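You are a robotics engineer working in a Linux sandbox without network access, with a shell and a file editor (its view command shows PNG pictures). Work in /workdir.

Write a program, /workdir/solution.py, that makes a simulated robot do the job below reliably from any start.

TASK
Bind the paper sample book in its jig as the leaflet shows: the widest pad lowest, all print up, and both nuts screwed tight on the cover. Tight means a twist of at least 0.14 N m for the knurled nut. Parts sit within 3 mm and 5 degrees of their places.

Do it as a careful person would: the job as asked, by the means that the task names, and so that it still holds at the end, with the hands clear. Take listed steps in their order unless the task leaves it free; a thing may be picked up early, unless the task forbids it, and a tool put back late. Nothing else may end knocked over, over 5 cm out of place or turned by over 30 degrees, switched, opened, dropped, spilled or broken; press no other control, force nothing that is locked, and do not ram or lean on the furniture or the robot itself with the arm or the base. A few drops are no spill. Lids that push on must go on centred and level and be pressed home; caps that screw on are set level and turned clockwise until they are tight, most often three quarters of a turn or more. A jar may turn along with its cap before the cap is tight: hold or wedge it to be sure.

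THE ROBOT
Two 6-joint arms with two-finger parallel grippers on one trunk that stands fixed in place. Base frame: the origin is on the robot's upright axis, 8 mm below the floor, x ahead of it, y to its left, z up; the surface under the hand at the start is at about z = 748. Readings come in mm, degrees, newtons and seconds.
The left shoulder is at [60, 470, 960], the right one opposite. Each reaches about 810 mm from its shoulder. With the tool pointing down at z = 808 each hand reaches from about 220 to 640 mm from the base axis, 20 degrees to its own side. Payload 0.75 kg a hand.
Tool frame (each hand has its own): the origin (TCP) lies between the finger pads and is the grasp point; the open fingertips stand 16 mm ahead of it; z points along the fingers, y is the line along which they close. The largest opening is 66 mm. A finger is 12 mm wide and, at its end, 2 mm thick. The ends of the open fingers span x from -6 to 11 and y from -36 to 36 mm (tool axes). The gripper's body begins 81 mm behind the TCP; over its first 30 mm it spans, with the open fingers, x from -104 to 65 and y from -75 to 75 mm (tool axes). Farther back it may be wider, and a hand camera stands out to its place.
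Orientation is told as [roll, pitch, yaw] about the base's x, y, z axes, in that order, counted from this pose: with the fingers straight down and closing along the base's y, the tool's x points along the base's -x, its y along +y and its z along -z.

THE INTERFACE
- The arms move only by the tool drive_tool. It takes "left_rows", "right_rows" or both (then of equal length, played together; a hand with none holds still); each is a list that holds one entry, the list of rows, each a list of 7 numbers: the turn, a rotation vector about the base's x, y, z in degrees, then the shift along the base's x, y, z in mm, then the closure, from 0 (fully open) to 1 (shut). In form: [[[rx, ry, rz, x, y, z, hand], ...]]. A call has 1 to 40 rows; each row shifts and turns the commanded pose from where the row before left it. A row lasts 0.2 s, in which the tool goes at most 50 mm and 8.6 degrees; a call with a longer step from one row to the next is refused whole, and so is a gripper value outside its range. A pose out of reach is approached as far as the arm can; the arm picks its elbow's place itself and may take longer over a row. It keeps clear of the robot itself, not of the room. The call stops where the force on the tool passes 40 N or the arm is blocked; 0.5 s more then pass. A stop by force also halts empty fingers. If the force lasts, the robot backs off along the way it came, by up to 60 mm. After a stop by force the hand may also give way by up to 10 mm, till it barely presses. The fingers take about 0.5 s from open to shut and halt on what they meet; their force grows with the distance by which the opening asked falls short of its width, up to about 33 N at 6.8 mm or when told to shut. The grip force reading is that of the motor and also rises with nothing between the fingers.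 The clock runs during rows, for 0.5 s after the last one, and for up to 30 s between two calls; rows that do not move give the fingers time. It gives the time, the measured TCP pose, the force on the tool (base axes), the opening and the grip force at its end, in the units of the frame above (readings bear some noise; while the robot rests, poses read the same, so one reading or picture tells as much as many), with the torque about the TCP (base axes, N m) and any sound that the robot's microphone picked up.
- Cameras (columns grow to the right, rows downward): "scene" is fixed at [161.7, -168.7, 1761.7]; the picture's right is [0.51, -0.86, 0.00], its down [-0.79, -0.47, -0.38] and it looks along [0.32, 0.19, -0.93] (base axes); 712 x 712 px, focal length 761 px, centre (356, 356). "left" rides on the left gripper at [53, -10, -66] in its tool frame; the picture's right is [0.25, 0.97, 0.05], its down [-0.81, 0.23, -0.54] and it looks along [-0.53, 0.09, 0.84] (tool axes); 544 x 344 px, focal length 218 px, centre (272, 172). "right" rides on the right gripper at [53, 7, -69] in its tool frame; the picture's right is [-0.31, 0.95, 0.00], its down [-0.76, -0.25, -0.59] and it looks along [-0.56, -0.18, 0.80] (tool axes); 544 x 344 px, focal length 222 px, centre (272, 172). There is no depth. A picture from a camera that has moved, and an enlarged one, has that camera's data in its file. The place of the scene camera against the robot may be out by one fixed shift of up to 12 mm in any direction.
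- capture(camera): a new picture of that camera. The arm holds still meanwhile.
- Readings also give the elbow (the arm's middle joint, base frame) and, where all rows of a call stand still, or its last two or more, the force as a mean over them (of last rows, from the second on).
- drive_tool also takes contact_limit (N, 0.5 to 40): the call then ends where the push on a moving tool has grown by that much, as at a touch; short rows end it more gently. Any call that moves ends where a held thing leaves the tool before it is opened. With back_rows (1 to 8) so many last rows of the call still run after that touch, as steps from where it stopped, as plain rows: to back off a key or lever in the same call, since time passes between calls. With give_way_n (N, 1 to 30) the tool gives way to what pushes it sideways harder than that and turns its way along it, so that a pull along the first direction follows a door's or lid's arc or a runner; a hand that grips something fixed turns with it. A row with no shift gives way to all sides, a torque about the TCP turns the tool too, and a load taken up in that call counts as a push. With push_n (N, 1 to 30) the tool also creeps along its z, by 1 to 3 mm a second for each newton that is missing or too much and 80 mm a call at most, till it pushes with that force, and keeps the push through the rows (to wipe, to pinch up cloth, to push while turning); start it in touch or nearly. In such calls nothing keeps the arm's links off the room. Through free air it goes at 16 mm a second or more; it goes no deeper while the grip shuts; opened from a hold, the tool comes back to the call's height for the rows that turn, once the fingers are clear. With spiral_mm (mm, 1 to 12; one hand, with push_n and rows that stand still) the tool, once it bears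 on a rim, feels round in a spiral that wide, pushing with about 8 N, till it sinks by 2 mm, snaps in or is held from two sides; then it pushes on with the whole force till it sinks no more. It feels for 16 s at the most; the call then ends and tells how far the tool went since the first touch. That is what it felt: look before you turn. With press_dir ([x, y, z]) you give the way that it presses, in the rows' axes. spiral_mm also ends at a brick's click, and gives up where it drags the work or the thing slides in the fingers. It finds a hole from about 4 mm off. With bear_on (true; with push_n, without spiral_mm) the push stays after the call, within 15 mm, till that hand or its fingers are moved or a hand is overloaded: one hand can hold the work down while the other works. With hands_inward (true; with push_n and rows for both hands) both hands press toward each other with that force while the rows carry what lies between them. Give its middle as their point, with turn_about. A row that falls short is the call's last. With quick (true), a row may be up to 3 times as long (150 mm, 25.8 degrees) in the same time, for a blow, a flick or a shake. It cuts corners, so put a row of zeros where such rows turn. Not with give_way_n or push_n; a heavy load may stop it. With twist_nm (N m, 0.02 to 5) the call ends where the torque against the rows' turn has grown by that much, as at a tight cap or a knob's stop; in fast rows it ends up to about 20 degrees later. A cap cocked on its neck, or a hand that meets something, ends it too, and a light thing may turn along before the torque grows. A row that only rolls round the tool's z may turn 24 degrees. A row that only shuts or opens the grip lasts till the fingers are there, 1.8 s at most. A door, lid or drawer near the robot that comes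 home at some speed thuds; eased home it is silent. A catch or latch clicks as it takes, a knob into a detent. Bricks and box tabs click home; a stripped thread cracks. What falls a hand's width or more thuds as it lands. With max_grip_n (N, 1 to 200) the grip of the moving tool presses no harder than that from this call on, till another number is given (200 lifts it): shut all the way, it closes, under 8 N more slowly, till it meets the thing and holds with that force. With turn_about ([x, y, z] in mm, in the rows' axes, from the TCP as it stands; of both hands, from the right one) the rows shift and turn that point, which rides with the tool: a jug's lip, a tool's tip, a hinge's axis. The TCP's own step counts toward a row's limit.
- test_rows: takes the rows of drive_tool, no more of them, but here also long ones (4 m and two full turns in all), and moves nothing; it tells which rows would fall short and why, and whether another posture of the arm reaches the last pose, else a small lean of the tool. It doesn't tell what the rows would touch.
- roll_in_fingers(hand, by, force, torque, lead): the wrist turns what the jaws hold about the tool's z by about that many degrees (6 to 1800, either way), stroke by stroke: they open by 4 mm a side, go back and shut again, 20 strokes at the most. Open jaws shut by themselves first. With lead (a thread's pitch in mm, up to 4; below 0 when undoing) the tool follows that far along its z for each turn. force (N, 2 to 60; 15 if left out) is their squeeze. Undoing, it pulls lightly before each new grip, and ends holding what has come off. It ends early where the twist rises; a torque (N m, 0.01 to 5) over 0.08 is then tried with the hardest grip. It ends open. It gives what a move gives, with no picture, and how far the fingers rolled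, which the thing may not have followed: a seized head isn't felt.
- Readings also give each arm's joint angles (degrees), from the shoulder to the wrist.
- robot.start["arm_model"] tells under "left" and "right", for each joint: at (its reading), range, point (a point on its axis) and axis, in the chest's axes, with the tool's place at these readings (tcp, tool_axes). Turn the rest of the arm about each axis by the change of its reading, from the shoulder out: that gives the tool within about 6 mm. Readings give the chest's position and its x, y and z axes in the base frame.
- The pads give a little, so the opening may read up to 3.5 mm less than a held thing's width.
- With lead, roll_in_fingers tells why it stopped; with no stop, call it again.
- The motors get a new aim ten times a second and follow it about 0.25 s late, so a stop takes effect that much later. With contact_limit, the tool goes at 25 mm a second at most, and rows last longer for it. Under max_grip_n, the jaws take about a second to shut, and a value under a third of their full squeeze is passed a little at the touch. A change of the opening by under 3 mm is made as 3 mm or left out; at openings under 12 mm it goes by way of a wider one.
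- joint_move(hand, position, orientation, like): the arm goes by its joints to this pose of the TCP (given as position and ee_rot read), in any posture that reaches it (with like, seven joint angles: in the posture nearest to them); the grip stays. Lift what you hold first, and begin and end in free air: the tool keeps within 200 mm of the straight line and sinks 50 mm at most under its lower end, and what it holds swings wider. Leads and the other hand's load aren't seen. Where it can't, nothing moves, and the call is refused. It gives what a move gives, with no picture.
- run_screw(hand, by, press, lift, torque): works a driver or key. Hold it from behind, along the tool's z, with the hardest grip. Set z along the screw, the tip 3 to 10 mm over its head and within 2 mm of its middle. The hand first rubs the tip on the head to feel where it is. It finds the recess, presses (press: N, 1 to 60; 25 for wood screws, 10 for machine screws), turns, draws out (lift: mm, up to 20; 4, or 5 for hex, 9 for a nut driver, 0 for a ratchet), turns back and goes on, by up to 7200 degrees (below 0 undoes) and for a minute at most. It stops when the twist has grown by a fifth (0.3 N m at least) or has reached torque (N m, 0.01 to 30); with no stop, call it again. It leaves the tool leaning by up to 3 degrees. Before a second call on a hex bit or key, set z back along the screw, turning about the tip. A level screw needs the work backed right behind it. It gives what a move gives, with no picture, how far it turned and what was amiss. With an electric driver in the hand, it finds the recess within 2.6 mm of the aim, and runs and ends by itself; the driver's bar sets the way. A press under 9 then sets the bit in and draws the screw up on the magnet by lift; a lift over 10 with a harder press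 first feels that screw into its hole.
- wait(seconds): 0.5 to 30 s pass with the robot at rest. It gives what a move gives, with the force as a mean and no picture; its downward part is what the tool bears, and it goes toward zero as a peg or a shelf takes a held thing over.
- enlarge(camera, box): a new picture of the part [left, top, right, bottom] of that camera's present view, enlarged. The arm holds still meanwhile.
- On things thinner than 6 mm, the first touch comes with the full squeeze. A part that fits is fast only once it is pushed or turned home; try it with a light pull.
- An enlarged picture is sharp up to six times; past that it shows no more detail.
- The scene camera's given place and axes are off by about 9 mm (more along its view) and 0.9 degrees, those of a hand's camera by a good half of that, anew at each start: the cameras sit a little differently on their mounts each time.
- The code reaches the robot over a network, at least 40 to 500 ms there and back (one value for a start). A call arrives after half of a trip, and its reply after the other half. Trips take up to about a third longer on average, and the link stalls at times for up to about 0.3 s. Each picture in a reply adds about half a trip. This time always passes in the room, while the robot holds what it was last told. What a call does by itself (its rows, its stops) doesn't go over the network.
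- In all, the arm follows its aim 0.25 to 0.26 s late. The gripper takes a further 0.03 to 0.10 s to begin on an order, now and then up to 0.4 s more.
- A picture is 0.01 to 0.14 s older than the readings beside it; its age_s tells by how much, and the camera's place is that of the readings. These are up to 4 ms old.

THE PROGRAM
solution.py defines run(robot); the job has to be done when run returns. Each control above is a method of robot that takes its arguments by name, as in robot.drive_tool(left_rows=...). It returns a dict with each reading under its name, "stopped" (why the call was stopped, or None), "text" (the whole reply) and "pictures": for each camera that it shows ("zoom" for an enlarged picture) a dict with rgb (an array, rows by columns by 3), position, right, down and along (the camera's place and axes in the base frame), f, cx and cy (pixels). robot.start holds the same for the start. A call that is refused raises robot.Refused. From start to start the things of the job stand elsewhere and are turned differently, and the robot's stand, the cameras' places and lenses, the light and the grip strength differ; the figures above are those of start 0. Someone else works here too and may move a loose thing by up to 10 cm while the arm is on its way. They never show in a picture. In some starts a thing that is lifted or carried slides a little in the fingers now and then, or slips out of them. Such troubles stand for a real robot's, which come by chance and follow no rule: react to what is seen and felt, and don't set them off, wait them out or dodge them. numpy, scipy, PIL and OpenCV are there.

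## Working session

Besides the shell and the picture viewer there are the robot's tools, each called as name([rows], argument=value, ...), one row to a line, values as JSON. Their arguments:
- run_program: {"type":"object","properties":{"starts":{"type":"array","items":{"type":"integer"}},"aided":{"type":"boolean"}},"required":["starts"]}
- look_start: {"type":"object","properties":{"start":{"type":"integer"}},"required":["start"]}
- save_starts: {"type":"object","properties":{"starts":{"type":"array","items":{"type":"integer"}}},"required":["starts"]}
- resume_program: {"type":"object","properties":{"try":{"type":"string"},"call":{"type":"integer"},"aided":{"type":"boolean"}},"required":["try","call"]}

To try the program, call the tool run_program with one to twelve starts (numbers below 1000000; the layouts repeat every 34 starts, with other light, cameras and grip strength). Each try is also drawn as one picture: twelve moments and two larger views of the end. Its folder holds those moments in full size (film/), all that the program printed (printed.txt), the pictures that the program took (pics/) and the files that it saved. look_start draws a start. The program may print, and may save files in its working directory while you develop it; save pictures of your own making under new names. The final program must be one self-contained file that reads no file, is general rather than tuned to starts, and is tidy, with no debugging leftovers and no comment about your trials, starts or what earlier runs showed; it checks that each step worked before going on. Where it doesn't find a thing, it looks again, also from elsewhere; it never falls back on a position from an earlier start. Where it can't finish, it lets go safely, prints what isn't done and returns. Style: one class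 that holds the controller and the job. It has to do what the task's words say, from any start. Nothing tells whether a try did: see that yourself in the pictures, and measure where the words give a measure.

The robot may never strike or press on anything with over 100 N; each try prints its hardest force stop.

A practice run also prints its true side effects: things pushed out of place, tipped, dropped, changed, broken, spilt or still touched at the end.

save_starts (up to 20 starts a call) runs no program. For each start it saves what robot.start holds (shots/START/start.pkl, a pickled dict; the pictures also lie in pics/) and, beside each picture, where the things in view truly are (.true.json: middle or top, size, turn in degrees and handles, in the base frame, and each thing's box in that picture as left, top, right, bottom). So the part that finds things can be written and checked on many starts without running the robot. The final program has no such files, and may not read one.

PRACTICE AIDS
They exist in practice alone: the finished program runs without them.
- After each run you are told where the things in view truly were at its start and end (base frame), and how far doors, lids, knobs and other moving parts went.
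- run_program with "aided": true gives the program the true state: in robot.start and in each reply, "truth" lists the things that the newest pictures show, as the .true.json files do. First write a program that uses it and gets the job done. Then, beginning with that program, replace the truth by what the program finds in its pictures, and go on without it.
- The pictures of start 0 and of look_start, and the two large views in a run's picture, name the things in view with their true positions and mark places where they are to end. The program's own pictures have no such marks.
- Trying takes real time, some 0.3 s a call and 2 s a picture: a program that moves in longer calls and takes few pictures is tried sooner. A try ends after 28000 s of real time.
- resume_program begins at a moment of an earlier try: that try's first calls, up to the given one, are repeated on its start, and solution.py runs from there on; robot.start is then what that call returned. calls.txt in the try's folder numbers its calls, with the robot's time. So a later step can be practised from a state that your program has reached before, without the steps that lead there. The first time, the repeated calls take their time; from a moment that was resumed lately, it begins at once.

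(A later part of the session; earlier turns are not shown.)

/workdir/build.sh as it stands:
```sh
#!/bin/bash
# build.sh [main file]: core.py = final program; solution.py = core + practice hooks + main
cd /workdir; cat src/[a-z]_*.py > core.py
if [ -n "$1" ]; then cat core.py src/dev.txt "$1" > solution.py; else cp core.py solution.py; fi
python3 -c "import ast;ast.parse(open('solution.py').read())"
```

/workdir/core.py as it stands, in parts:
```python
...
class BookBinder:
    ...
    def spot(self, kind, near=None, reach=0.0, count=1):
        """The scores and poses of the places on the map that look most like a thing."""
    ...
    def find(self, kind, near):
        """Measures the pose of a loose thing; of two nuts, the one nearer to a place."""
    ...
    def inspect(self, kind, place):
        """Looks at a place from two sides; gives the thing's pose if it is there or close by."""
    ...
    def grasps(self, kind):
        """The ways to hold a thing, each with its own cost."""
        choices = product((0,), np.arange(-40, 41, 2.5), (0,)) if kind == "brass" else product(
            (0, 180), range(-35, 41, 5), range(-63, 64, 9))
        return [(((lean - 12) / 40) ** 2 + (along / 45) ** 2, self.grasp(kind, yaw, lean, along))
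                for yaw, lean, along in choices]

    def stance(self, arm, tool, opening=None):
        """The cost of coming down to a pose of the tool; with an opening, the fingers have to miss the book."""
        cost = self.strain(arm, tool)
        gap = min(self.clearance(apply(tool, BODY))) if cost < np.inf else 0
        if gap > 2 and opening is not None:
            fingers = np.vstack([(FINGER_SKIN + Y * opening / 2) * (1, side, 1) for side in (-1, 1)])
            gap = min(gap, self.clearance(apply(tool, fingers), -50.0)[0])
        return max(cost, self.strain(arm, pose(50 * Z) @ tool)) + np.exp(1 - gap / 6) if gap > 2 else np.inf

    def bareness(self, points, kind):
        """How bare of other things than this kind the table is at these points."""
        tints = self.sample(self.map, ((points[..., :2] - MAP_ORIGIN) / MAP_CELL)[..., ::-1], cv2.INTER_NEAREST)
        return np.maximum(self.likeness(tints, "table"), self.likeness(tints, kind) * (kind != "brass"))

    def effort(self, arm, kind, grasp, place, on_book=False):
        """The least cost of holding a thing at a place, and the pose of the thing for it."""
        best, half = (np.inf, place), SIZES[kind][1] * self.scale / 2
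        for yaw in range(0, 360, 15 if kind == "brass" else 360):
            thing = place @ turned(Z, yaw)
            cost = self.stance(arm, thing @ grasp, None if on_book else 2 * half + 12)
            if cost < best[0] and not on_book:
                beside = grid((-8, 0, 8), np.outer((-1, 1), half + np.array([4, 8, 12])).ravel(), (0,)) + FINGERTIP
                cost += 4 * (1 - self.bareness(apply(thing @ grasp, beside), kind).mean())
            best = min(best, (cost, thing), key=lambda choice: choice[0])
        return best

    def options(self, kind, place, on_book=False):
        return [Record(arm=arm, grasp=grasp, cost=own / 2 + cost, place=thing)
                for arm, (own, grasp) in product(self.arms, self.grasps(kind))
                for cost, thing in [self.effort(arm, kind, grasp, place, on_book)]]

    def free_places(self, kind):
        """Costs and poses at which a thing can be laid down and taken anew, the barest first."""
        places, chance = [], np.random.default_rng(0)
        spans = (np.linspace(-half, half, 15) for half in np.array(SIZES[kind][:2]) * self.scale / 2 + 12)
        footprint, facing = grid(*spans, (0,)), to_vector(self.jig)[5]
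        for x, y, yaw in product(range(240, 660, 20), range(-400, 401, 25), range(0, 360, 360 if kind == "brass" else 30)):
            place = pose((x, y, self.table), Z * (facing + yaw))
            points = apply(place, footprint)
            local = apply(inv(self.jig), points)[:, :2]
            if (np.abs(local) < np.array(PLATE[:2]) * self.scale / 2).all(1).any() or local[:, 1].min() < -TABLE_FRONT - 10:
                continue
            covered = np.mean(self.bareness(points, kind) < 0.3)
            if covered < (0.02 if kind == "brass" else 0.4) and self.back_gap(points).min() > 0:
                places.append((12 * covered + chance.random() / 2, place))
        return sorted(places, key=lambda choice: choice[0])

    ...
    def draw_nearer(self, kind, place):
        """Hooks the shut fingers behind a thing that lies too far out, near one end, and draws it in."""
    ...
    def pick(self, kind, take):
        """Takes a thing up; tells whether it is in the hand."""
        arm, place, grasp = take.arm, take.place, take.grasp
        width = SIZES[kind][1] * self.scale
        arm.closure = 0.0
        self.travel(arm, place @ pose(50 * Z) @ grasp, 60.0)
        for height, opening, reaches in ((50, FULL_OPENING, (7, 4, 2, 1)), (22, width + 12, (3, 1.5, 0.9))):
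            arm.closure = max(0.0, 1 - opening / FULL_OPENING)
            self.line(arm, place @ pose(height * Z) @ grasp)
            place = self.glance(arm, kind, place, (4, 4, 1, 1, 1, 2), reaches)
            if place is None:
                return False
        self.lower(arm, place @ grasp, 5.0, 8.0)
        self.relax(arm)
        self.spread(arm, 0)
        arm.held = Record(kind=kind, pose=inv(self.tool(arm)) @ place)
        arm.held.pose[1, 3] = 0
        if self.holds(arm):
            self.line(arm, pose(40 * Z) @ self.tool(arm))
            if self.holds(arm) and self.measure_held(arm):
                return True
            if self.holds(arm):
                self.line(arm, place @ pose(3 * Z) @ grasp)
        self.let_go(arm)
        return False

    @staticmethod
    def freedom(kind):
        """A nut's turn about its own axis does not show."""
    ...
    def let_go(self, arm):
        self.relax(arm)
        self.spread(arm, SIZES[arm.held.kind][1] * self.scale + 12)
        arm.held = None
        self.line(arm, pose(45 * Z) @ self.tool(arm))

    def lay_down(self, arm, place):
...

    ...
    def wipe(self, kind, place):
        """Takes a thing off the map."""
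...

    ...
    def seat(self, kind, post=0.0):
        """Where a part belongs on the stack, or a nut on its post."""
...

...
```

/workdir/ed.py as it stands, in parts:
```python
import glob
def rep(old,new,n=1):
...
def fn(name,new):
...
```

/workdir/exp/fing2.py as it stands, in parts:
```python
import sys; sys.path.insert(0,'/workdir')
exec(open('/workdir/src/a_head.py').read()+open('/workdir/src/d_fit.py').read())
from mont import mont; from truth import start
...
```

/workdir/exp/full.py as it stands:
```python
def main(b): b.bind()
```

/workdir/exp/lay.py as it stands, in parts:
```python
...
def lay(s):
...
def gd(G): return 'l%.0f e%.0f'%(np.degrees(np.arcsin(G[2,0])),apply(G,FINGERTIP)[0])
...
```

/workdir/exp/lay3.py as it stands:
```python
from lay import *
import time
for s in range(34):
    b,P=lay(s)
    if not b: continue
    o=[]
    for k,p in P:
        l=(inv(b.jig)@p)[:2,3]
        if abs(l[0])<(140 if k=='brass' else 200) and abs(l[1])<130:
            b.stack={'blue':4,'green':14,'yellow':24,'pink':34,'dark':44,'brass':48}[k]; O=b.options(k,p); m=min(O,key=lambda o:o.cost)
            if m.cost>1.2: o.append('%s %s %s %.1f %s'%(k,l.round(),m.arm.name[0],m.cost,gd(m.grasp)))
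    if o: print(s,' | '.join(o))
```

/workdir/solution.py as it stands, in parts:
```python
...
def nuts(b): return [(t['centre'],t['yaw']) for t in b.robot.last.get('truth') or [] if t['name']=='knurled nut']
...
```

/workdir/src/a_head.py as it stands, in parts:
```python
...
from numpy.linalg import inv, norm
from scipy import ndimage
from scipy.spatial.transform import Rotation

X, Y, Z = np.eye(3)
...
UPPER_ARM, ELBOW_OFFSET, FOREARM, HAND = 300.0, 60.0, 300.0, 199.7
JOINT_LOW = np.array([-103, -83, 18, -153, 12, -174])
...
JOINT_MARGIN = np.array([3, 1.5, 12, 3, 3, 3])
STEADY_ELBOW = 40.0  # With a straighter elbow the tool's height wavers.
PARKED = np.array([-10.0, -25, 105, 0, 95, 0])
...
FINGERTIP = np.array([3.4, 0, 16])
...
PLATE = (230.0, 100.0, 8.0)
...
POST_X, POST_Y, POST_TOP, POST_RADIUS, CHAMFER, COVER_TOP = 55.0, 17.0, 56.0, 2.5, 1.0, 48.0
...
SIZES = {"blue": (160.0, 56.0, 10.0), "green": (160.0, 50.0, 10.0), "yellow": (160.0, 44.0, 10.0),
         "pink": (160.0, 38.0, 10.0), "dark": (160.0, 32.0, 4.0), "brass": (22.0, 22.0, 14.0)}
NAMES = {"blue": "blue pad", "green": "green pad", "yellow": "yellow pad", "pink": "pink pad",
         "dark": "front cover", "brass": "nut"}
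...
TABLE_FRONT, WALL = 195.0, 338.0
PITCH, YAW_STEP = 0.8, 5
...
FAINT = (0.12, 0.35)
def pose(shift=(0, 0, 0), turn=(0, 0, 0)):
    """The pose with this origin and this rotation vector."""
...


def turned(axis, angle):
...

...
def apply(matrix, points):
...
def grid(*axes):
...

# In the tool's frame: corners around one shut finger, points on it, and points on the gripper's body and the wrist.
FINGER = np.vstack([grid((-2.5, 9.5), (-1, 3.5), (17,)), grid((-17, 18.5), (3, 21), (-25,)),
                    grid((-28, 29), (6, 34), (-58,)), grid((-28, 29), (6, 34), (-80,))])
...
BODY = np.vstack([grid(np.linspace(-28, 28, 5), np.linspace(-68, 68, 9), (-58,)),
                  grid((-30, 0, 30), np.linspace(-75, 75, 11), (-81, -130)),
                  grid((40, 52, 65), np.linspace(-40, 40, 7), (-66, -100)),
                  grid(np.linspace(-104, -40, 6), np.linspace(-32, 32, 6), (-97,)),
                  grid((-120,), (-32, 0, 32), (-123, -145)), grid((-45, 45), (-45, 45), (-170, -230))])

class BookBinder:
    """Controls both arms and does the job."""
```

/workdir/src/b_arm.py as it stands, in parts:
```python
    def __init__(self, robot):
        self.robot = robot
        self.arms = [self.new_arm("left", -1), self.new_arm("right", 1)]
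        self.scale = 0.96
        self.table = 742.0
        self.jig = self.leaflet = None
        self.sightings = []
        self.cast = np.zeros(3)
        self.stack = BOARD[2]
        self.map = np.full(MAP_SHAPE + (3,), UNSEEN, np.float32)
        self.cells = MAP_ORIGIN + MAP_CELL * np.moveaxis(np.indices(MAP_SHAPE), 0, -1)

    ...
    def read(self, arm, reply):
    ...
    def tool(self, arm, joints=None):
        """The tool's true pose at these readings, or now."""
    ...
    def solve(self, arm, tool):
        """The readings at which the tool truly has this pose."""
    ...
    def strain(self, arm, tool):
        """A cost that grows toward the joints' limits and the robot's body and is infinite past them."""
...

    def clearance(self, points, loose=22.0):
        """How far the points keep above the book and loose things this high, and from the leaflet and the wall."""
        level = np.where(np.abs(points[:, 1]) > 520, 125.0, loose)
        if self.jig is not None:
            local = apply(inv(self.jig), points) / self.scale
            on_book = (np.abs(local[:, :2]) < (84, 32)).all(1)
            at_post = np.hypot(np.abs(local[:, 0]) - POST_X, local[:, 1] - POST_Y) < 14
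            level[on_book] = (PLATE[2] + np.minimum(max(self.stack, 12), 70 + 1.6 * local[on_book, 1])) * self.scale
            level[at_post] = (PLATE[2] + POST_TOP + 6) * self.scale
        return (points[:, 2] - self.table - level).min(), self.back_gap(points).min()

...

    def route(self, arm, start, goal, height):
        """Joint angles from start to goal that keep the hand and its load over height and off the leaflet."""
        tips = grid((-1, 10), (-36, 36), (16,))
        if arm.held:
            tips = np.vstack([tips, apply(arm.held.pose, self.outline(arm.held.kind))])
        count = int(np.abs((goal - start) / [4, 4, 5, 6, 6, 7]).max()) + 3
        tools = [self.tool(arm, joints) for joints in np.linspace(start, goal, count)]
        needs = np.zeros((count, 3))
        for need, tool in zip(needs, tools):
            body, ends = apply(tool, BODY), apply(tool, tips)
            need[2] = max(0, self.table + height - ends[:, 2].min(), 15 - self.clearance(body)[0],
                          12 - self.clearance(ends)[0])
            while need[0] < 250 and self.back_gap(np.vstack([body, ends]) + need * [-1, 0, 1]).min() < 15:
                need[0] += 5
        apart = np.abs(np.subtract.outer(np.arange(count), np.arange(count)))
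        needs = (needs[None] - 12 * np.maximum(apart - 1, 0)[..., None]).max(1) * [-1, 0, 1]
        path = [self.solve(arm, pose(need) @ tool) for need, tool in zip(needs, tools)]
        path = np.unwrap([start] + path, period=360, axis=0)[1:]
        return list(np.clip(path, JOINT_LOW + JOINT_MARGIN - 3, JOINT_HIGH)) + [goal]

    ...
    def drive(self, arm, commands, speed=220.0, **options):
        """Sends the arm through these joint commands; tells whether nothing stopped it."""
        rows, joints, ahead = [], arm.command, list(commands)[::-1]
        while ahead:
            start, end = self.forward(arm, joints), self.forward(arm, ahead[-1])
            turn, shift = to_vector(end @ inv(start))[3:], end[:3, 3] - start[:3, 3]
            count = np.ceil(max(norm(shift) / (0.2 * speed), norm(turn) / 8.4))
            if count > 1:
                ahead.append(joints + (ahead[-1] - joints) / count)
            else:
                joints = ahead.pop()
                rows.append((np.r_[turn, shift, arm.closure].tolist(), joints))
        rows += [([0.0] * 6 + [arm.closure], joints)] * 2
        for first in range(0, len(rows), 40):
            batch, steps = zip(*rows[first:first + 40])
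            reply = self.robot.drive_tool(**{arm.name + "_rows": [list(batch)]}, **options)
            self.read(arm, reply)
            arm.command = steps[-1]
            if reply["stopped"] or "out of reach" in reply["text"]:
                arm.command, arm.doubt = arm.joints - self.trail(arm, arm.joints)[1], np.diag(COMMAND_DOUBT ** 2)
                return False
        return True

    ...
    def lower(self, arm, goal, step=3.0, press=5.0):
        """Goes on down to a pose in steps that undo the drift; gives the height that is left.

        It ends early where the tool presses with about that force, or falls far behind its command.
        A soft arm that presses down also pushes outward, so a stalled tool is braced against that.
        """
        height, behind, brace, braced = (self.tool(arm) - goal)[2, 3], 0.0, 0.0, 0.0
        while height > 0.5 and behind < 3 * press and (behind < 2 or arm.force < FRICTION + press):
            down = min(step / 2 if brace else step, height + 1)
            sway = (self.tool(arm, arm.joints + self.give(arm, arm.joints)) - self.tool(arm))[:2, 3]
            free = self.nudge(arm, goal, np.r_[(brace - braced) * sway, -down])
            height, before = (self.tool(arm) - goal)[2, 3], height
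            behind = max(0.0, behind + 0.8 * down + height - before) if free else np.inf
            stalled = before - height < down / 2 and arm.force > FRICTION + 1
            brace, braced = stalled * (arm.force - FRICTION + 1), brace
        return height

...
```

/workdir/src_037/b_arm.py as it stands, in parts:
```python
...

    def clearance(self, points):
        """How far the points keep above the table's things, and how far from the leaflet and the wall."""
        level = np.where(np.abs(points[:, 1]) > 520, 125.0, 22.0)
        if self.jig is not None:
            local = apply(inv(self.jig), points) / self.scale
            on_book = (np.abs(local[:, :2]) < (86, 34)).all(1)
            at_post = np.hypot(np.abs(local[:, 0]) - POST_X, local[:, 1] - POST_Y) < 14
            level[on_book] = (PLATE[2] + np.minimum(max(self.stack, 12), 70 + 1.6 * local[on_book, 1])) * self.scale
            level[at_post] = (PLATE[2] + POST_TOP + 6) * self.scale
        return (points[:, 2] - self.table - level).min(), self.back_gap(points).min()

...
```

```bash
cd /workdir; awk '/PLAN green/,/ADDED green/' runs/040_start21/log.txt | grep -v "fit " | sed -n '20,105p' | cut -c1-110 | sed 's/ \+/ /g;s/holes//;s/lag2//'
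```

```text
[203 401s]  [ 0.49 0.42 -6.54 0.49 0.57 -6.24]  0.35 Fz 1.6 lower
[204 401s] ENGAGED True
[205 403s]  [ 0.84 0.84 -7.61 0.84 1.06 -6.98]  0.16 Fz 9.7 lower
[206 404s]  [ 0.72 0.37 -7.64 0.72 0.13 -7.49]  0.49 Fz 10.4 lower
[208 407s]  [-1.65 -0.47 -4.37 -1.65 -0.46 -4.98]  2.63 Fz -4.8 follow
[209 408s]  [-0.04 1.16 -4.62 -0.04 1.02 -4.37]  0.46 Fz -0.5 lower
[210 410s]  [-0.07 0.92 -5.91 -0.08 0.82 -5.82]  0.36 Fz 1.2 lower
[211 411s]  [ 0.49 1.26 -7.23 0.49 0.92 -6.98]  0.23 Fz 1.1 lower
[212 413s]  [ 0.84 1.61 -7.63 0.84 1.44 -7. ]  -0.01 Fz 7.2 lower
[213 414s]  [ 0.98 1.66 -7.62 0.98 1.5 -7.44]  0.38 Fz 11.8 lower
[215 416s]  [-0.13 -1.26 -3.74 -0.14 -1.12 -4.64]  3.00 Fz -4.7 follow
[216 418s]  [ 0.79 -0.06 -7. 0.79 -0.3 -7.04]  0.92 Fz 0.5 lower
[217 419s]  [ 0.82 -0.31 -7.52 0.82 -0.61 -7.39]  0.53 Fz 6.3 lower
[218 421s]  [ 0.66 -0.46 -7.58 0.66 -0.91 -7.31]  0.55 Fz 8.7 lower
[220 423s]  [-1.37 -0.83 -3.97 -1.38 -1.12 -4.91]  2.63 Fz -3.9 follow
[221 425s]  [ 0.2 -0.02 -4.53 0.2 0.06 -4.15]  0.44 Fz 0.4 lower
[222 426s]  [ 0.84 1.87 -4.44 0.84 1.55 -3.97]  0.16 Fz 2.1 lower
[223 428s]  [ 0.61 2.02 -7.15 0.61 2.04 -6.68]  0.13 Fz 1.5 lower
[224 429s]  [ 0.84 1.91 -7.69 0.84 1.92 -7.04]  -0.16 Fz 8.1 lower
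[226 431s]  [-0.66 -0.47 -4.42 -0.66 -0.45 -4.64]  2.79 Fz -4.3 follow
[227 433s]  [-0.09 -0.2 -4.62 -0.09 -0.19 -4.46]  0.54 Fz 2.5 lower
[228 434s]  [ 0.44 -0.18 -5.44 0.44 -0.22 -5.11]  0.34 Fz 1.9 lower
[229 436s]  [ 0.64 0.64 -7.41 0.63 0.52 -6.74]  0.21 Fz 2.5 lower
[230 437s]  [ 0.54 0.64 -7.51 0.54 0.52 -6.84]  -0.09 Fz 5.0 lower
[231 439s]  [ 0.45 0.86 -7.71 0.45 0.48 -7.26]  0.04 Fz 13.2 lower
[233 441s]  [-0.8 -1.12 -4.4 -0.8 -1.39 -4.98]  2.70 Fz -3.8 follow
[234 443s]  [ 0.96 -0.08 -4.1 0.96 -0.49 -4.01]  0.46 Fz 0.3 lower
[235 444s]  [ 0.97 1. -4.39 0.97 1.05 -4.15]  0.27 Fz 2.9 lower
[236 446s]  [ 0.83 1.41 -5.55 0.83 1.57 -4.97]  -0.02 Fz 3.0 lower
[237 447s]  [ 0.8 0.76 -7.47 0.8 0.82 -7.03]  -0.13 Fz 3.9 lower
[238 448s]  [ 0.8 0.76 -7.57 0.8 0.82 -7.13]  -0.42 Fz 5.9 lower
[239 450s]  [ 0.72 0.84 -7.73 0.72 1.05 -7.76]  -0.23 Fz 12.8 lower
[241 452s]  [ 0.89 0.61 -4.15 0.89 0.78 -3.73]  2.54 Fz -3.8 follow
[242 454s]  [ 0.65 0.33 -4.3 0.65 0.49 -4.07]  0.46 Fz 1.0 lower
[243 455s]  [-0.31 0.36 -4.49 -0.31 0.56 -3.98]  0.10 Fz 0.9 lower
[244 457s]  [-1.77 0.75 -7.12 -1.77 0.76 -7.35]  0.08 Fz 0.9 lower
[245 458s]  [-0.92 1.34 -7.54 -0.92 1.31 -7.6 ]  -0.08 Fz 4.7 lower
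[246 460s]  [ 0.48 1.97 -8.4 0.48 1.97 -7.96]  0.14 Fz 4.3 lower
[247 461s]  [ 0.49 2.21 -8.57 0.49 2.17 -8.15]  -0.39 Fz 7.5 lower
[249 464s]  [-1.39 -0.22 -5.2 -1.39 -0.03 -5.57]  2.91 Fz -4.1 follow
[250 465s]  [-1.71 -0.73 -7.55 -1.71 -0.48 -7.95]  0.72 Fz 5.0 lower
[251 467s]  [-1.48 -0.57 -7.52 -1.48 -0.54 -7.95]  0.45 Fz 4.9 lower
[252 468s]  [-1.22 -0.36 -7.65 -1.23 -0.14 -8.34]  0.64 Fz 10.6 lower
[254 470s]  [-1.05 -1.53 -3.05 -1.05 -1.83 -3.53]  1.29 Fz -2.5 follow
[255 472s]  [ 0.68 -0.27 -1.78 0.68 -0.47 -1.56]  0.43 Fz -0.7 lower
[256 473s]  [ 0.59 -0.17 -1.78 0.59 -0.37 -1.56]  0.01 Fz 1.5 lower
[257 475s]  [ 0.57 2.19 -3.57 0.57 2.14 -3.37]  0.04 Fz 1.9 lower
[258 476s]  [ 0.99 2.89 -4.26 0.99 3.11 -3.92]  -0.09 Fz 3.0 lower
[259 478s]  [ 0.9 3.11 -5.64 0.9 3.55 -5.09]  -0.18 Fz 3.8 lower
[260 479s]  [ 1.04 2.21 -7.19 1.03 2.9 -6.61]  0.08 Fz 3.7 lower
[261 481s]  [ 0.94 2.28 -7.42 0.94 2.75 -7.04]  -0.29 Fz 6.4 lower
[262 482s]  [ 0.91 1.07 -7.86 0.9 1.54 -8.11]  0.01 Fz 14.2 lower
[264 484s]  [-2.3 -0.8 -6.28 -2.3 -0.58 -7.18]  2.98 Fz -3.9 follow
[265 486s]  [-1.26 -0.02 -7.35 -1.26 0.13 -7.52]  0.65 Fz 0.8 lower
[266 488s]  [-0.56 0.41 -7.61 -0.56 0.32 -7.44]  0.41 Fz 1.2 lower
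[267 489s]  [-0.28 0.78 -9.15 -0.28 0.58 -8.64]  0.16 Fz 1.6 lower
[268 490s]  [ -0.25 0.68 -10.5 -0.25 0.46 -9.81]  -0.14 Fz 2.3 lower
[269 492s]  [ -2.37 -0.31 -16.87 -2.37 -0.15 -17.26]  0.09 Fz 1.5 lower
[271 494s]  [ -1.21 0.23 -17.58 -1.21 0.33 -17.9 ]  -0.02 Fz 2.1 lower
[272 495s]  [ -0.6 0.76 -20.66 -0.6 0.6 -20.63]  -0.04 Fz 1.9 lower
[273 497s]  [ -0.4 0.74 -23.27 -0.4 0.57 -23.23]  -0.06 Fz 1.0 lower
[275 499s]  [ -0.31 0.77 -26.5 -0.31 0.31 -25.92]  -0.18 Fz 2.1 lower
[276 500s]  [ -2.24 -0.49 -31.12 -2.24 -0.64 -31.58]  -0.05 Fz 0.1 lower
[278 502s]  [ -2.27 -1.01 -33.72 -2.27 -0.92 -34.67]  0.08 Fz 2.1 lower
[279 504s]  [ -0.61 0.16 -36.68 -0.61 0.44 -36.76]  0.13 Fz 1.6 lower
[280 505s]  [ 0.21 1.14 -38. 0.21 1.36 -37.54]  0.14 Fz 2.3 lower
[281 505s] SLID 3.1
[290 518s] SEAT green [1.06 1.26 0.35 0.71 0.04 0.15]
[290 518s] ADDED green
```

```bash
cd /workdir; awk '/PLAN dark/,/ADDED dark/' runs/040_start37/log.txt | grep -v "fit " | awk '/ENGAGED/,0' | cut -c1-110 | sed 's/ \+/ /g;s/holes//;s/lag2//' | grep -B1 -E "follow|SLID|SEAT" | grep -v -E "follow|^--"; echo; for r in runs/040_* runs/037_*; do awk '/ENGAGED True/{on=1;n=0} on&&/follow$/{n++} /SLID/{printf "%d ",n; on=0}' $r/log.txt; done
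```

```text
[386 754s]  [-1.3 -0.61 -9.51 -1.3 -0.58 -9.95]  -0.49 Fz 7.9 lower
[393 765s]  [ 1.04 1.58 -8.3 1.04 1.53 -7.48]  0.21 Fz 10.6 lower
[401 778s]  [ 0.66 0.17 -9.4 0.66 0.33 -8.63]  0.28 Fz 10.0 lower
[408 789s]  [ 1.27 1.21 -7.48 1.27 1.37 -7.03]  0.42 Fz 11.5 lower
[416 801s]  [ 0.22 0.93 -10.08 0.21 1. -9.21]  0.55 Fz 11.1 lower
[424 814s]  [ 0.99 -0.03 -9.06 0.99 -0.32 -8.69]  0.20 Fz 11.0 lower
[430 823s]  [ 1. 1.39 -8.34 0.99 1.44 -7.05]  0.32 Fz 11.4 lower
[437 834s]  [ 0.89 0.59 -9.2 0.88 0.73 -8.01]  0.36 Fz 9.3 lower
[442 841s]  [ 1.49 1.16 -9.74 1.49 1.17 -9.72]  0.38 Fz 14.6 lower
[443 841s] SLID 2.0
[452 855s] SEAT dark [ 1.06 0.97 0.41 0.66 -0.02 0.13]

0 0 1 1 0 1 2 0 2 0 0 0 0 0 0 0 4 0 9 7 0 1 0 0 0 0 1 1 0 0 0 0 0 0 0 2 0 0 0 1 2 2 0 0 0 0 0 0 4 0 0 8 0 1 0 0 3 0 2 0 0 0 2 0 3 0 0 1 0 0 0 0 0 1 1 2 1 0 5 0 1 1 0 0 1 0 0 0 0 0 0 0 0 0 0 0 1 1 2 1 8 0 0 0 1 0 0 4 0 0 3 
```

```bash
cd /workdir; cat > exp/lay4.py <<'E'
from lay import *
import time
for s,l in ((25,(0,70)),(30,(39,67)),(30,(15,78)),(12,(15,70)),(12,(55,65)),(33,(15,70)),(25,(40,65)),(25,(-40,65))):
    b,P=lay(s)
    p=b.jig@pose((*l,-8*b.scale)); o=[]
    for st in (4,24,48):
        b.stack=st; O=b.options('brass',p); m=min(O,key=lambda o:o.cost)
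        o.append('%s %.1f %s n%d'%(m.arm.name[0],m.cost,gd(m.grasp),sum(x.cost<9 for x in O)))
    print(s,l,p[:2,3],' | '.join(o))
E
PYTHONPATH=$PYTHONPATH:exp python3 exp/lay4.py; grep -h -E "PLAN brass|jig" runs/040_start42/log.txt | head -3 | cut -c1-200; for r in runs/040_*; do awk '/PICK brass True/{on=1} /ENGAGED/{on=0} on&&/measure_held/' $r/log.txt | sed 's/.*share/share/;s/ \+/ /g'; done | head -60
```

```text
25 (0, 70) [536.  -25.4] r 1.0 l22 e0 n6 | r 1.4 l18 e0 n5 | l inf l-40 e0 n0
30 (39, 67) [604.6 -69.8] l inf l-40 e0 n0 | l inf l-40 e0 n0 | l inf l-40 e0 n0
30 (15, 78) [618.  -47.1] l inf l-40 e0 n0 | l inf l-40 e0 n0 | l inf l-40 e0 n0
12 (15, 70) [579.4  -7.4] l inf l-40 e0 n0 | l inf l-40 e0 n0 | l inf l-40 e0 n0
12 (55, 65) [573.  -47.2] r 3.8 l38 e0 n3 | l inf l-40 e0 n0 | l inf l-40 e0 n0
33 (15, 70) [578.2  -8.6] l 2.7 l32 e0 n2 | l inf l-40 e0 n0 | l inf l-40 e0 n0
25 (40, 65) [529.6 -65.2] r 1.2 l12 e0 n20 | r 1.2 l12 e0 n20 | r 1.8 l-12 e0 n13
25 (-40, 65) [532.4  14.7] l 3.4 l-20 e0 n2 | l 3.4 l-20 e0 n1 | l inf l-40 e0 n0
[82 172s] jig [484.23  33.21 747.75   0.     0.   -85.68] len 157.18 table 739.9
[398 580s] PLAN brass [558.84  19.01 739.68   0.28   0.89   0.  ] left lean 25 e 0 flip 0 cost 1.93 direct
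[418 606s] PLAN brass [558.81  19.14 739.45   0.04   0.65   0.  ] left lean 25 e 0 flip 0 cost 2.06 direct
share 0.99 hits 77 moved [-0.01 -0.07 0.34 -0.01 0.17 0. ]
share 0.99 hits 77 moved [-0.01 -0.07 0.34 -0. 0.17 0. ]
share 0.85 hits 61 moved [ 0.68 -0.34 0.88 -0.91 -2.78 -0. ]
share 0.83 hits 60 moved [ 0.61 -0.34 0.83 -0.84 -2.5 0. ]
share 0.89 hits 64 moved [-0.75 0.04 -0.41 0.52 2.43 0. ]
share 0.89 hits 64 moved [-0.77 0.03 -0.42 0.49 2.47 0. ]
share 0.78 hits 56 moved [ 0.21 0.09 0.14 0.21 -0.51 0. ]
share 0.78 hits 56 moved [ 0.2 0.08 0.13 0.2 -0.49 0. ]
share 0.88 hits 69 moved [-0.03 0.01 -0.03 0.27 0.07 0. ]
share 0.88 hits 69 moved [-0.03 0.01 -0.03 0.27 0.08 0. ]
share 0.91 hits 71 moved [-0.16 -0.03 0.2 -0.05 0.75 0. ]
share 0.91 hits 71 moved [-0.16 -0.03 0.2 -0.05 0.75 0. ]
share 0.71 hits 55 moved [ 0.3 -0.24 -0.04 -0.78 -1.43 0. ]
share 0.72 hits 57 moved [ 0.13 -0.1 -0.21 -0.1 -0.85 -0. ]
share 0.68 hits 54 moved [-0.12 0.1 0.08 0.22 0.7 -0. ]
share 0.68 hits 54 moved [-0.12 0.1 0.08 0.22 0.7 -0. ]
share 0.82 hits 59 moved [-0.21 0.04 -0.13 0.13 0.65 0. ]
share 0.81 hits 58 moved [-0.23 0.09 -0.16 0.35 0.6 -0. ]
share 0.76 hits 55 moved [ 0.21 0.16 0.39 1.08 -0.71 -0. ]
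share 0.79 hits 57 moved [ 0.23 0.1 0.47 0.86 -0.51 -0. ]
share 0.90 hits 69 moved [ 0.02 -0.06 0.09 -0.16 -0.18 -0. ]
share 0.90 hits 69 moved [ 0.02 -0.06 0.09 -0.17 -0.18 -0. ]
share 0.92 hits 70 moved [-0.16 0.06 -0.12 0.12 0.83 0. ]
share 0.92 hits 70 moved [-0.16 0.06 -0.12 0.12 0.83 0. ]
share 0.86 hits 68 moved [ 0.02 -0.07 0.45 0.09 -0.03 -0. ]
share 0.86 hits 68 moved [ 0.02 -0.07 0.45 0.08 -0.03 -0. ]
share 0.86 hits 68 moved [-0.26 0.08 -0.2 0.1 1.21 0. ]
share 0.86 hits 68 moved [-0.25 0.08 -0.16 0.12 1.2 -0. ]
share 0.86 hits 62 moved [-0.47 -0.05 -0.13 -0.38 1.87 -0. ]
share 0.86 hits 62 moved [-0.47 -0.05 -0.04 -0.48 1.98 -0. ]
share 0.88 hits 67 moved [ 0.18 0.11 0.73 -0.16 -0.04 0. ]
share 0.85 hits 61 moved [0.12 0.18 0.67 0.19 0.14 0. ]
share 0.92 hits 66 moved [ 0.11 0. -0.12 0.26 -0.6 0. ]
share 0.92 hits 66 moved [ 0.1 0. -0.14 0.29 -0.56 0. ]
share 0.96 hits 78 moved [-0.01 -0.08 0.63 -0.12 0.11 -0. ]
share 0.90 hits 71 moved [ 0.56 -1.39 1.18 -5.77 -2.53 -0. ]
share 0.96 hits 78 moved [ 0.02 -0.01 -0.19 -0.25 -0.15 -0. ]
share 0.96 hits 78 moved [ 0.02 -0.01 -0.18 -0.25 -0.15 -0. ]
share 0.89 hits 71 moved [ 0.18 -0.05 0.2 -0.26 -0.87 0. ]
share 0.88 hits 70 moved [ 0.1 -0.04 0.15 -0.18 -0.51 -0. ]
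share 0.77 hits 62 moved [-0.28 0.04 -0.28 0.16 1.12 -0. ]
share 0.77 hits 62 moved [-0.28 0.04 -0.28 0.16 1.11 0. ]
share 0.61 hits 44 moved [ 2.79 0.12 -0.45 0.65 -15.53 -0. ]
share 0.58 hits 42 moved [ 2.78 0.14 -0.43 0.78 -15.53 0. ]
share 0.89 hits 64 moved [ 3.2 0.1 0.7 0.76 -17.41 0. ]
share 0.88 hits 63 moved [ 3.3 0.12 0.87 0.78 -17.62 0. ]
share 0.36 hits 26 moved [-2.85 -0.23 -2.01 0.51 6.67 -0.02]
share 0.43 hits 31 moved [-1.08 -0.36 -4.44 1.24 4.95 0.01]
share 0.90 hits 69 moved [ 0.02 0.07 0.17 0.15 0.01 -0. ]
share 0.90 hits 69 moved [ 0.02 0.06 0.16 0.14 0. -0. ]
share 0.85 hits 61 moved [ 0.23 0.29 0.29 1.11 -0.71 -0. ]
share 0.85 hits 61 moved [ 0.13 0.23 0.21 0.9 -0.31 0. ]
share 0.93 hits 67 moved [ 0.07 -0.1 0.21 -0.57 -0.22 0. ]
share 0.93 hits 67 moved [ 0.06 -0.11 0.2 -0.57 -0.19 -0. ]
share 0.78 hits 60 moved [ 1.8 0.33 0.65 1.71 -8.43 0.01]
share 0.78 hits 60 moved [ 1.82 0.36 0.77 2.01 -8.45 0. ]
share 0.93 hits 67 moved [ 0.69 0.06 2.8 0.51 -7.15 0. ]
share 0.94 hits 68 moved [ 0.67 0.03 2.83 0.36 -6.95 -0. ]
share 0.89 hits 70 moved [ 0.01 -0.01 -0.01 -0.06 -0.01 0. ]
share 0.89 hits 70 moved [ 0. -0.01 -0.01 -0.06 -0. 0. ]
```

```bash
cd /workdir; grep -h -E "PLAN brass|PICK brass| jig" runs/037_start30/log.txt | cut -c1-200; cat > exp/lay5.py <<'E'
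from lay import *
from scipy.spatial import ConvexHull
F=ConvexHull(FINGER).equations
def book(b):
    w=max(32,56-0.6*max(b.stack-14,0)) if b.stack<48 else 32
    return np.vstack([grid(range(-80,81,4),(28-w,28),(b.stack,)),grid(range(-80,81,4),(-28,),(min(b.stack,14),)),grid((-55,55),(17,),(44,50,56))])*b.scale
def fg(b,tool,op):
    p=apply(inv(tool)@b.jig,book(b)); p[:,1]=abs(p[:,1])-op/2
    return (p@F[:,:3].T+F[:,3]).max(1).min()
for s,l in ((25,(0,70)),(30,(39,67)),(8,(19.8,73.3)),(30,(15,78)),(12,(15,70))):
    b,P=lay(s if s!=8 else 19)
    if s==8: b.jig=pose((484.2,33.2,747.7),Z*-85.7); b.scale=.982; b.table=739.9
    p=b.jig@pose((*l,-8*b.scale))
    for st in (4,48):
        b.stack=st; R=[]
        for arm,(own,G),yaw in product(b.arms,b.grasps('brass'),range(0,360,5)):
            T=p@turned(Z,yaw)@G; c=b.strain(arm,T)
            if c<9: R.append((min(min(b.clearance(apply(T,BODY))),fg(b,T,33)),c,*b.clearance(apply(T,BODY)),fg(b,T,33),b.solve(arm,T)[2],yaw,arm.name[0]+gd(G)))
        R.sort(reverse=True)
        print(s,l,st,' | '.join('c%.1f body %.0f back %.0f fing %.0f el%.0f y%d %s'%r[1:] for r in R[:2]))
E
PYTHONPATH=$PYTHONPATH:exp python3 exp/lay5.py
```

```text
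[87 168s] jig [541.38 -28.79 746.82  -0.    -0.   -96.1 ] len 153.82 table 739.1
[478 703s] PLAN brass [605.06 -74.42 738.9   -0.05  -0.01  -0.  ] right lean 38 e 0 flip 0 cost 3.33 direct
[496 726s] PICK brass False 33.0 
[501 732s] PLAN brass [608.24 -74.03 739.3    0.15   0.63  -0.  ] right lean 38 e 0 flip 0 cost 2.85 direct
[515 749s] PICK brass True 19.8 [ 0.31  0.14 -0.4  -1.03  0.03  0.2 ]
[917 1449s] PLAN brass [ 538.42 -186.44  738.51    0.16    0.22   -0.  ] right lean 20 e 0 flip 0 cost 0.23 direct
[932 1475s] PICK brass False 33.0 
[939 1483s] PLAN brass [ 503.26 -194.72  739.38   -0.32   -0.17   -0.  ] right lean 22 e 0 flip 0 cost 0.20 direct
[953 1504s] PICK brass True 19.8 [ 0.18  0.85 -0.45  1.19  1.12 -0.63]
25 (0, 70) 4 c0.8 body 16 back 92 fing 13 el48 y125 rl20 e0 | c2.0 body 13 back 86 fing 15 el35 y125 rl15 e0
25 (0, 70) 48 c1.4 body 2 back 48 fing 2 el38 y5 rl-30 e0 | c1.5 body 1 back 48 fing 2 el37 y185 rl28 e0
30 (39, 67) 4 c1.3 body 11 back 45 fing 7 el42 y355 rl-40 e0 | c1.2 body 5 back 44 fing 7 el44 y175 rl40 e0
30 (39, 67) 48 c1.3 body 11 back 45 fing -8 el42 y355 rl-40 e0 | c1.2 body 5 back 44 fing -8 el44 y175 rl40 e0
8 (19.8, 73.3) 4 c1.6 body 17 back 65 fing 12 el36 y25 ll22 e0 | c1.4 body 17 back 68 fing 12 el38 y30 ll22 e0
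8 (19.8, 73.3) 48 c1.4 body 5 back 56 fing -7 el38 y10 ll28 e0 | c1.0 body 2 back 55 fing -7 el42 y10 ll30 e0
30 (15, 78) 4 c1.4 body -9 back 71 fing 4 el39 y320 rl-32 e0 | c1.4 body -9 back 79 fing 13 el39 y310 rl-32 e0
30 (15, 78) 48 c1.4 body -9 back 71 fing -10 el39 y320 rl-32 e0 | c1.3 body -9 back 75 fing -11 el39 y315 rl-32 e0
12 (15, 70) 4 c2.1 body 3 back 93 fing 9 el39 y55 ll32 e0 | c1.6 body 3 back 79 fing 8 el38 y40 ll32 e0
12 (15, 70) 48 c1.5 body -9 back 84 fing -10 el37 y310 rl-30 e0 | c1.5 body -9 back 80 fing -10 el37 y315 rl-30 e0
```

```bash
cd /workdir; cp -r src src_040; cat > /tmp/e1.py <<'E'
from ed import *
rep('''from scipy import ndimage
''','''from scipy import ndimage
from scipy.spatial import ConvexHull
''')
rep('''# In the tool's frame: corners around one shut finger, points on it, and points on the gripper's body and the wrist.''',
'''# In the tool's frame: corners and faces around one shut finger, and points on the gripper's body and the wrist.''')
import re
s=open('src/a_head.py').read()
s=re.sub(r'FINGER_SKIN = .*\n','FINGER_FACES = ConvexHull(FINGER).equations\n',s)
open('src/a_head.py','w').write(s)
rep('''    def clearance(self, points, loose=22.0):
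        """How far the points keep above the book and loose things this high, and from the leaflet and the wall."""
        level = np.where(np.abs(points[:, 1]) > 520, 125.0, loose)''','''    def clearance(self, points):
        """How far the points keep above the book and the loose things, and from the leaflet and the wall."""
        level = np.where(np.abs(points[:, 1]) > 520, 125.0, 22.0)''')
rep('''    def route(self, arm, start, goal, height):''','''    def finger_gap(self, tool, opening):
        """How far the fingers keep from the book's steps, its posts and their nuts."""
        steps = BOOK_STEPS.clip(max=(np.inf, np.inf, self.stack))
        reach = 8 if self.stack == COVER_TOP else 2
        posts = grid((-POST_X, POST_X), (POST_Y,), (POST_TOP - 2,))[:, None] + reach * grid(*[(-1, 1)] * 3)
        points = apply(inv(tool) @ self.jig, np.vstack([steps, *posts]) * self.scale)
        points[:, 1] = np.abs(points[:, 1]) - opening / 2
        return (points @ FINGER_FACES[:, :3].T + FINGER_FACES[:, 3]).max(1).min()

    def route(self, arm, start, goal, height):''')
rep('''

class BookBinder:''','''# In the jig's frame: points on the upper edges of the finished stack.
BOOK_STEPS = np.array([(x, y, z) for x in range(-80, 81, 5)
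                       for y, z in ((-28, 14), (-16, 34), (-4, 48), (12, 48), (28, 48))])


class BookBinder:''')
fn('stance','''    def stance(self, arm, tool, opening=None):
        """The cost of coming down to a pose of the tool; with an opening, the fingers have to miss the book."""
        cost = self.strain(arm, tool)
        gap = min(self.clearance(apply(tool, BODY))) if cost < np.inf else 0
        if gap > 2 and opening is not None and norm((tool - self.jig)[:2, 3]) < 220:
            gap = min(gap, self.finger_gap(tool, opening))
        return max(cost, self.strain(arm, pose(50 * Z) @ tool)) + np.exp(1 - gap / 6) if gap > 2 else np.inf
''')
E
PYTHONPATH=$PYTHONPATH:/workdir python3 /tmp/e1.py; ./build.sh exp/full.py; sed -n 103,116p src/a_head.py; sed -i 's/if m.cost>1.2:/if m.cost>(.8 if k=="brass" else 1.5):/' exp/lay3.py; PYTHONPATH=$PYTHONPATH:exp python3 exp/lay3.py;  PYTHONPATH=$PYTHONPATH:exp python3 exp/lay4.py
```

```text
def apply(matrix, points):
    return np.asarray(points) @ matrix[:3, :3].T + matrix[:3, 3]


def unit(vectors):
    return vectors / np.maximum(norm(vectors, axis=-1, keepdims=True), 1e-9)


def grid(*axes):
    return np.array(list(product(*axes)), float)


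def edge(start, end, inward, count, side=(0, 0, 0)):
    """Samples of an edge, each four points: on it, along it, inside it, and at its side's foot."""
15 pink [105.  94.] l inf l-35 e-63
16 brass [63. 94.] r 1.4 l38 e0
24 brass [-14.  94.] r 2.0 l25 e0
25 brass [-0. 70.] l inf l-40 e0
28 brass [ 15. 106.] l 3.2 l30 e0
29 yellow [-170.   77.] l inf l-35 e-63
30 brass [39. 67.] l inf l-40 e0
25 (0, 70) [536.  -25.4] r 1.0 l22 e0 n6 | r 1.9 l20 e0 n6 | l inf l-40 e0 n0
30 (39, 67) [604.6 -69.8] l inf l-40 e0 n0 | l inf l-40 e0 n0 | l inf l-40 e0 n0
30 (15, 78) [618.  -47.1] l inf l-40 e0 n0 | l inf l-40 e0 n0 | l inf l-40 e0 n0
12 (15, 70) [579.4  -7.4] l 3.3 l32 e0 n1 | l inf l-40 e0 n0 | l inf l-40 e0 n0
12 (55, 65) [573.  -47.2] r 3.6 l40 e0 n4 | r 4.9 l40 e0 n3 | l inf l-40 e0 n0
33 (15, 70) [578.2  -8.6] l 2.7 l32 e0 n2 | l inf l-40 e0 n0 | l inf l-40 e0 n0
25 (40, 65) [529.6 -65.2] r 1.2 l12 e0 n28 | r 1.2 l12 e0 n28 | r 2.4 l-12 e0 n19
25 (-40, 65) [532.4  14.7] r 3.0 l32 e0 n18 | l 3.4 l-20 e0 n10 | l inf l-40 e0 n0
```

```bash
cd /workdir; cat > /tmp/e2.py <<'E'
from ed import *
rep('''np.arange(-40, 41, 2.5)''','''np.arange(-45, 46, 2.5)''')
fn('effort','''    def effort(self, arm, kind, grasp, place, on_book=False):
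        """The least cost of holding a thing at a place, and the pose of the thing for it."""
        best, half = (np.inf, place), SIZES[kind][1] * self.scale / 2
        for yaw in range(0, 360, YAW_STEP if kind == "brass" else 360):
            thing = place @ turned(Z, yaw)
            if self.solve(arm, thing @ grasp)[2] < (SEAT_ELBOW if on_book else JOINT_LOW[2]):
                continue
            cost = self.stance(arm, thing @ grasp, None if on_book else 2 * half + 12)
            if cost < best[0] and not on_book:
                beside = grid((-8, 0, 8), np.outer((-1, 1), half + np.array([4, 8, 12])).ravel(), (0,)) + FINGERTIP
                cost += 4 * (1 - self.bareness(apply(thing @ grasp, beside), kind).mean())
                cost += sum(norm(apply(thing @ grasp - tool, -HAND * Z)) < 25 for tool in self.missed)
            best = min(best, (cost, thing), key=lambda choice: choice[0])
        return best
''')
rep('''STEADY_ELBOW = 40.0  # With a straighter elbow the tool's height wavers.''',
'''STEADY_ELBOW, SEAT_ELBOW = 40.0, 47.0  # With a straight elbow the tool's height wavers.''')
rep('''        self.sightings = []
''','''        self.sightings, self.missed = [], []
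''')
rep('''        self.let_go(arm)
        return False

    @staticmethod
    def freedom''','''        self.missed.append(place @ grasp)
        self.let_go(arm)
        return False

    @staticmethod
    def freedom''')
rep('''            if (np.abs(local) < np.array(PLATE[:2]) * self.scale / 2).all(1).any() or local[:, 1].min() < -TABLE_FRONT - 10:
                continue''','''            if self.by_the_book(points).any() or apply(inv(self.jig), points)[:, 1].min() < -TABLE_FRONT - 10:
                continue''')
rep('''            local = apply(inv(self.jig), points)[:, :2]
            if self.by''','''            if self.by''')
rep('''    def free_places(self, kind):''','''    def by_the_book(self, points):
        """Whether points lie on the jig, or so close behind it that a hand would have to lean over the book."""
        x, y, _ = apply(inv(self.jig), points).T / self.scale
        return (np.abs(x) < PLATE[0] / 2) & (-PLATE[1] / 2 < y) & (y < np.where(np.abs(x) < 95, 120, PLATE[1] / 2))

    def free_places(self, kind):''')
fn('fetch','''    def set_aside(self, arm):
        """Lays the held thing down at an easy, free place; gives its pose as seen there, or None."""
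        kind, grasp = arm.held.kind, inv(arm.held.pose)
        _, place = min(((own + cost, place) for own, stop in self.free_places(kind)[:250]
                        for cost, place in [self.effort(arm, kind, grasp, stop)]), key=lambda choice: choice[0])
        self.lay_down(arm, place)
        return self.inspect(kind, place)

    def fetch(self, kind, seat, place=None):
        """Gets a thing into a hand that can bring it to its seat; gives that arm and the seat's pose for it."""
        for _ in range(10):
            place = self.find(kind, seat[:3, 3]) if place is None else place
            plan = self.plan(kind, place, seat)
            if plan.cost > 8:
                self.draw_nearer(kind, place)
            elif self.pick(kind, plan.take):
                self.wipe(kind, place)
                if plan.direct:
                    return plan.take.arm, plan.goal
                self.lay_down(plan.take.arm, plan.goal)
                place = plan.goal
            place = self.inspect(kind, place)
        raise RuntimeError(f"the {NAMES[kind]} could not be picked up")

    def clear_nuts(self):
        """Moves away the nuts that the growing stack would put out of reach."""
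        for score, place in self.spot("brass", apply(self.jig, 100 * Y), 100, count=3):
            behind = apply(inv(self.jig), place[:3, 3])[1] > PLATE[1] * self.scale / 2
            if score > FAINT[True] and behind and self.by_the_book(place[:3, 3]):
                place = self.inspect("brass", place)
                if place is not None and self.by_the_book(place[:3, 3]):
                    self.set_aside(self.fetch("brass", self.jig @ pose(90 * Z), place)[0])
''')
# runaway protection
rep('''        rows, joints, ahead = [], arm.command, list(commands)[::-1]
''','''        rows, joints, ahead = [], arm.command, [np.maximum(command, JOINT_LOW - 2) for command in commands][::-1]
''')
rep('''        It ends early where the tool presses with about that force, or falls far behind its command.
''','''        It ends early where the tool presses with about that force, falls far behind its command or strays.
''')
rep('''            behind = max(0.0, behind + 0.8 * down + height - before) if free else np.inf
''','''            if not free or norm((self.tool(arm) - goal)[:2, 3]) > 9:
                break
            behind = max(0.0, behind + 0.8 * down + height - before)
''')
E
PYTHONPATH=$PYTHONPATH:/workdir python3 /tmp/e2.py; awk '/PLAN green/,/ADDED green/' runs/040_start20/log.txt | head -48| cut -c1-130 | sed 's/ \+/ /g;s/holes//;s/lag2//' | awk '!(/measure_held/&&(c++%2))'
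```

```text
[153 299s] PLAN green [438.89 219.64 753.91 1.2 -10.03 145.67] left lean 30 e 27 flip 0 cost 2.33 direct
[156 304s] fit 52 pick share 1.00 hits 136 moved [-0.14 -0.06 0.06 0.03 -0.09 0.02]
[158 306s] fit 53 pick share 1.00 hits 136 moved [-0. 0.01 -0.36 -0.02 0.06 -0.01]
[167 318s] fit 54 measure_held share 0.92 hits 114 moved [ 0.92 0.13 0.27 0.25 -0.27 -0.38]
[167 318s] PICK green True 45.5 [-0.81 0.13 3.71 0.26 0. -0.44]
[169 324s]  [ 0.5 -24.37 22.9 0.5 -24.8 22.41]  1.57 Fz -0.8 follow
[170 324s] POST [0.8 1. ]
[171 324s] POST [0.7 1. ]
[171 324s] POSTS [-1.09 0.62 0.01 0. 0. -0.05]
[172 326s]  [ 0.12 -1.56 20.92 0.12 -1.88 20.47]  0.89 Fz 0.4 follow
[173 326s] fit 56 measure_held share 0.55 hits 68 moved [-0.19 -0.76 0.43 -0.53 -2.88 0.69]
[174 328s]  [-0.65 -2.49 15.28 -0.65 -2.34 15.19]  -0.89 Fz -0.2 follow
[175 329s]  [-0.35 -0.93 12.4 -0.35 -0.81 12.14]  0.03 Fz 0.2 lower
[176 330s]  [ 0.01 -0.75 11.09 0.01 -0.41 11.02]  -0.58 Fz 0.3 lower
[177 332s]  [ 2.93 2. 21.39 2.92 1.69 22.94]  -0.90 Fz 2.8 lower
[178 333s]  [ 1.32 0.32 18.14 1.32 -0.04 18.79]  -1.75 Fz 2.8 lower
[179 334s]  [ 0.26 -0.77 12.95 0.26 -0.95 13.05]  -2.42 Fz 2.1 lower
[180 336s]  [ 0.62 -0.41 14.54 0.62 -0.85 14.82]  -2.89 Fz 4.1 lower
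[181 337s]  [-2.11 0.59 10.37 -2.11 0.45 10.1 ]  -0.55 Fz 2.4 lower
[182 338s]  [-2.01 0.39 4.61 -2.02 1.07 4.18]  -4.81 Fz 3.7 lower
[183 339s]  [-0.15 -1.14 3.82 -0.15 -1.1 3.74]  -5.15 Fz 3.0 lower
[184 341s]  [-0.15 -1.14 3.82 -0.15 -1.1 3.74]  -5.46 Fz 3.0 lower
[185 342s]  [-0.28 -0.97 1.72 -0.28 -0.95 1.64]  -5.68 Fz 2.9 lower
[186 343s]  [ 0.55 0.11 5.61 0.55 -0.12 5.89]  -5.72 Fz 2.7 lower
[187 344s]  [ 0.55 0.11 5.61 0.55 -0.12 5.89]  -5.84 Fz 3.1 lower
[188 346s]  [1.52 1.21 5.51 1.52 1.07 6.34]  -6.11 Fz 4.0 lower
[189 347s]  [-0.4 -1.11 -7.09 -0.41 -1.74 -7.17]  -3.97 Fz 1.3 lower
[190 347s] fit 58 measure_held share 0.98 hits 121 moved [0.07 0.06 0.01 0.11 0.09 0.04]
[190 347s] ENGAGED True
[191 349s]  [-0.1 -0.87 -3.84 -0.1 -1.14 -4.08]  -4.50 Fz 2.3 lower
[192 350s]  [-0.08 1.55 -0.3 -0.08 1.34 -0.17]  -4.79 Fz 3.1 lower
 !! 193 drive_tool None ['left hand out of reach, approached as far as the arm can: row 1 (row 1: joint 2 at its end (1 is at th
[193 351s]  [-0.08 1.55 -0.3 -0.08 1.34 -0.17]  0.39 Fz 2.7 lower
[194 351s] fit 60 measure_held share 0.97 hits 120 moved [ 0.02 -0.02 -0.08 -0.18 -0.08 -0.02]
[195 353s]  [-0.78 -0.41 -6.1 -0.78 -0.19 -6.36]  1.57 Fz -0.2 follow
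[196 354s]  [-0.52 -0.68 -7.7 -0.52 -0.66 -7.97]  0.63 Fz 0.9 lower
[197 354s] fit 62 measure_held share 0.95 hits 117 moved [ 0.04 0.07 0.35 0.79 -0.04 -0.02]
[198 355s]  [-0.24 -0.56 -7.2 -0.24 -0.49 -7.03]  -1.24 Fz 1.1 lower
[199 357s]  [ 0.04 -0.14 -8.69 0.03 -0.56 -7.64]  -3.26 Fz 5.4 lower
[200 358s]  [-1.88 1.33 -3.01 -1.88 1.05 -2.15]  -0.91 Fz 2.1 lower
[201 359s]  [-0.3 0.4 -9.62 -0.31 -0.03 -8.39]  -5.55 Fz 10.9 lower
[202 359s] fit 64 measure_held share 0.96 hits 118 moved [ 0.06 0.17 0.86 0.9 0.69 -0.29]
```

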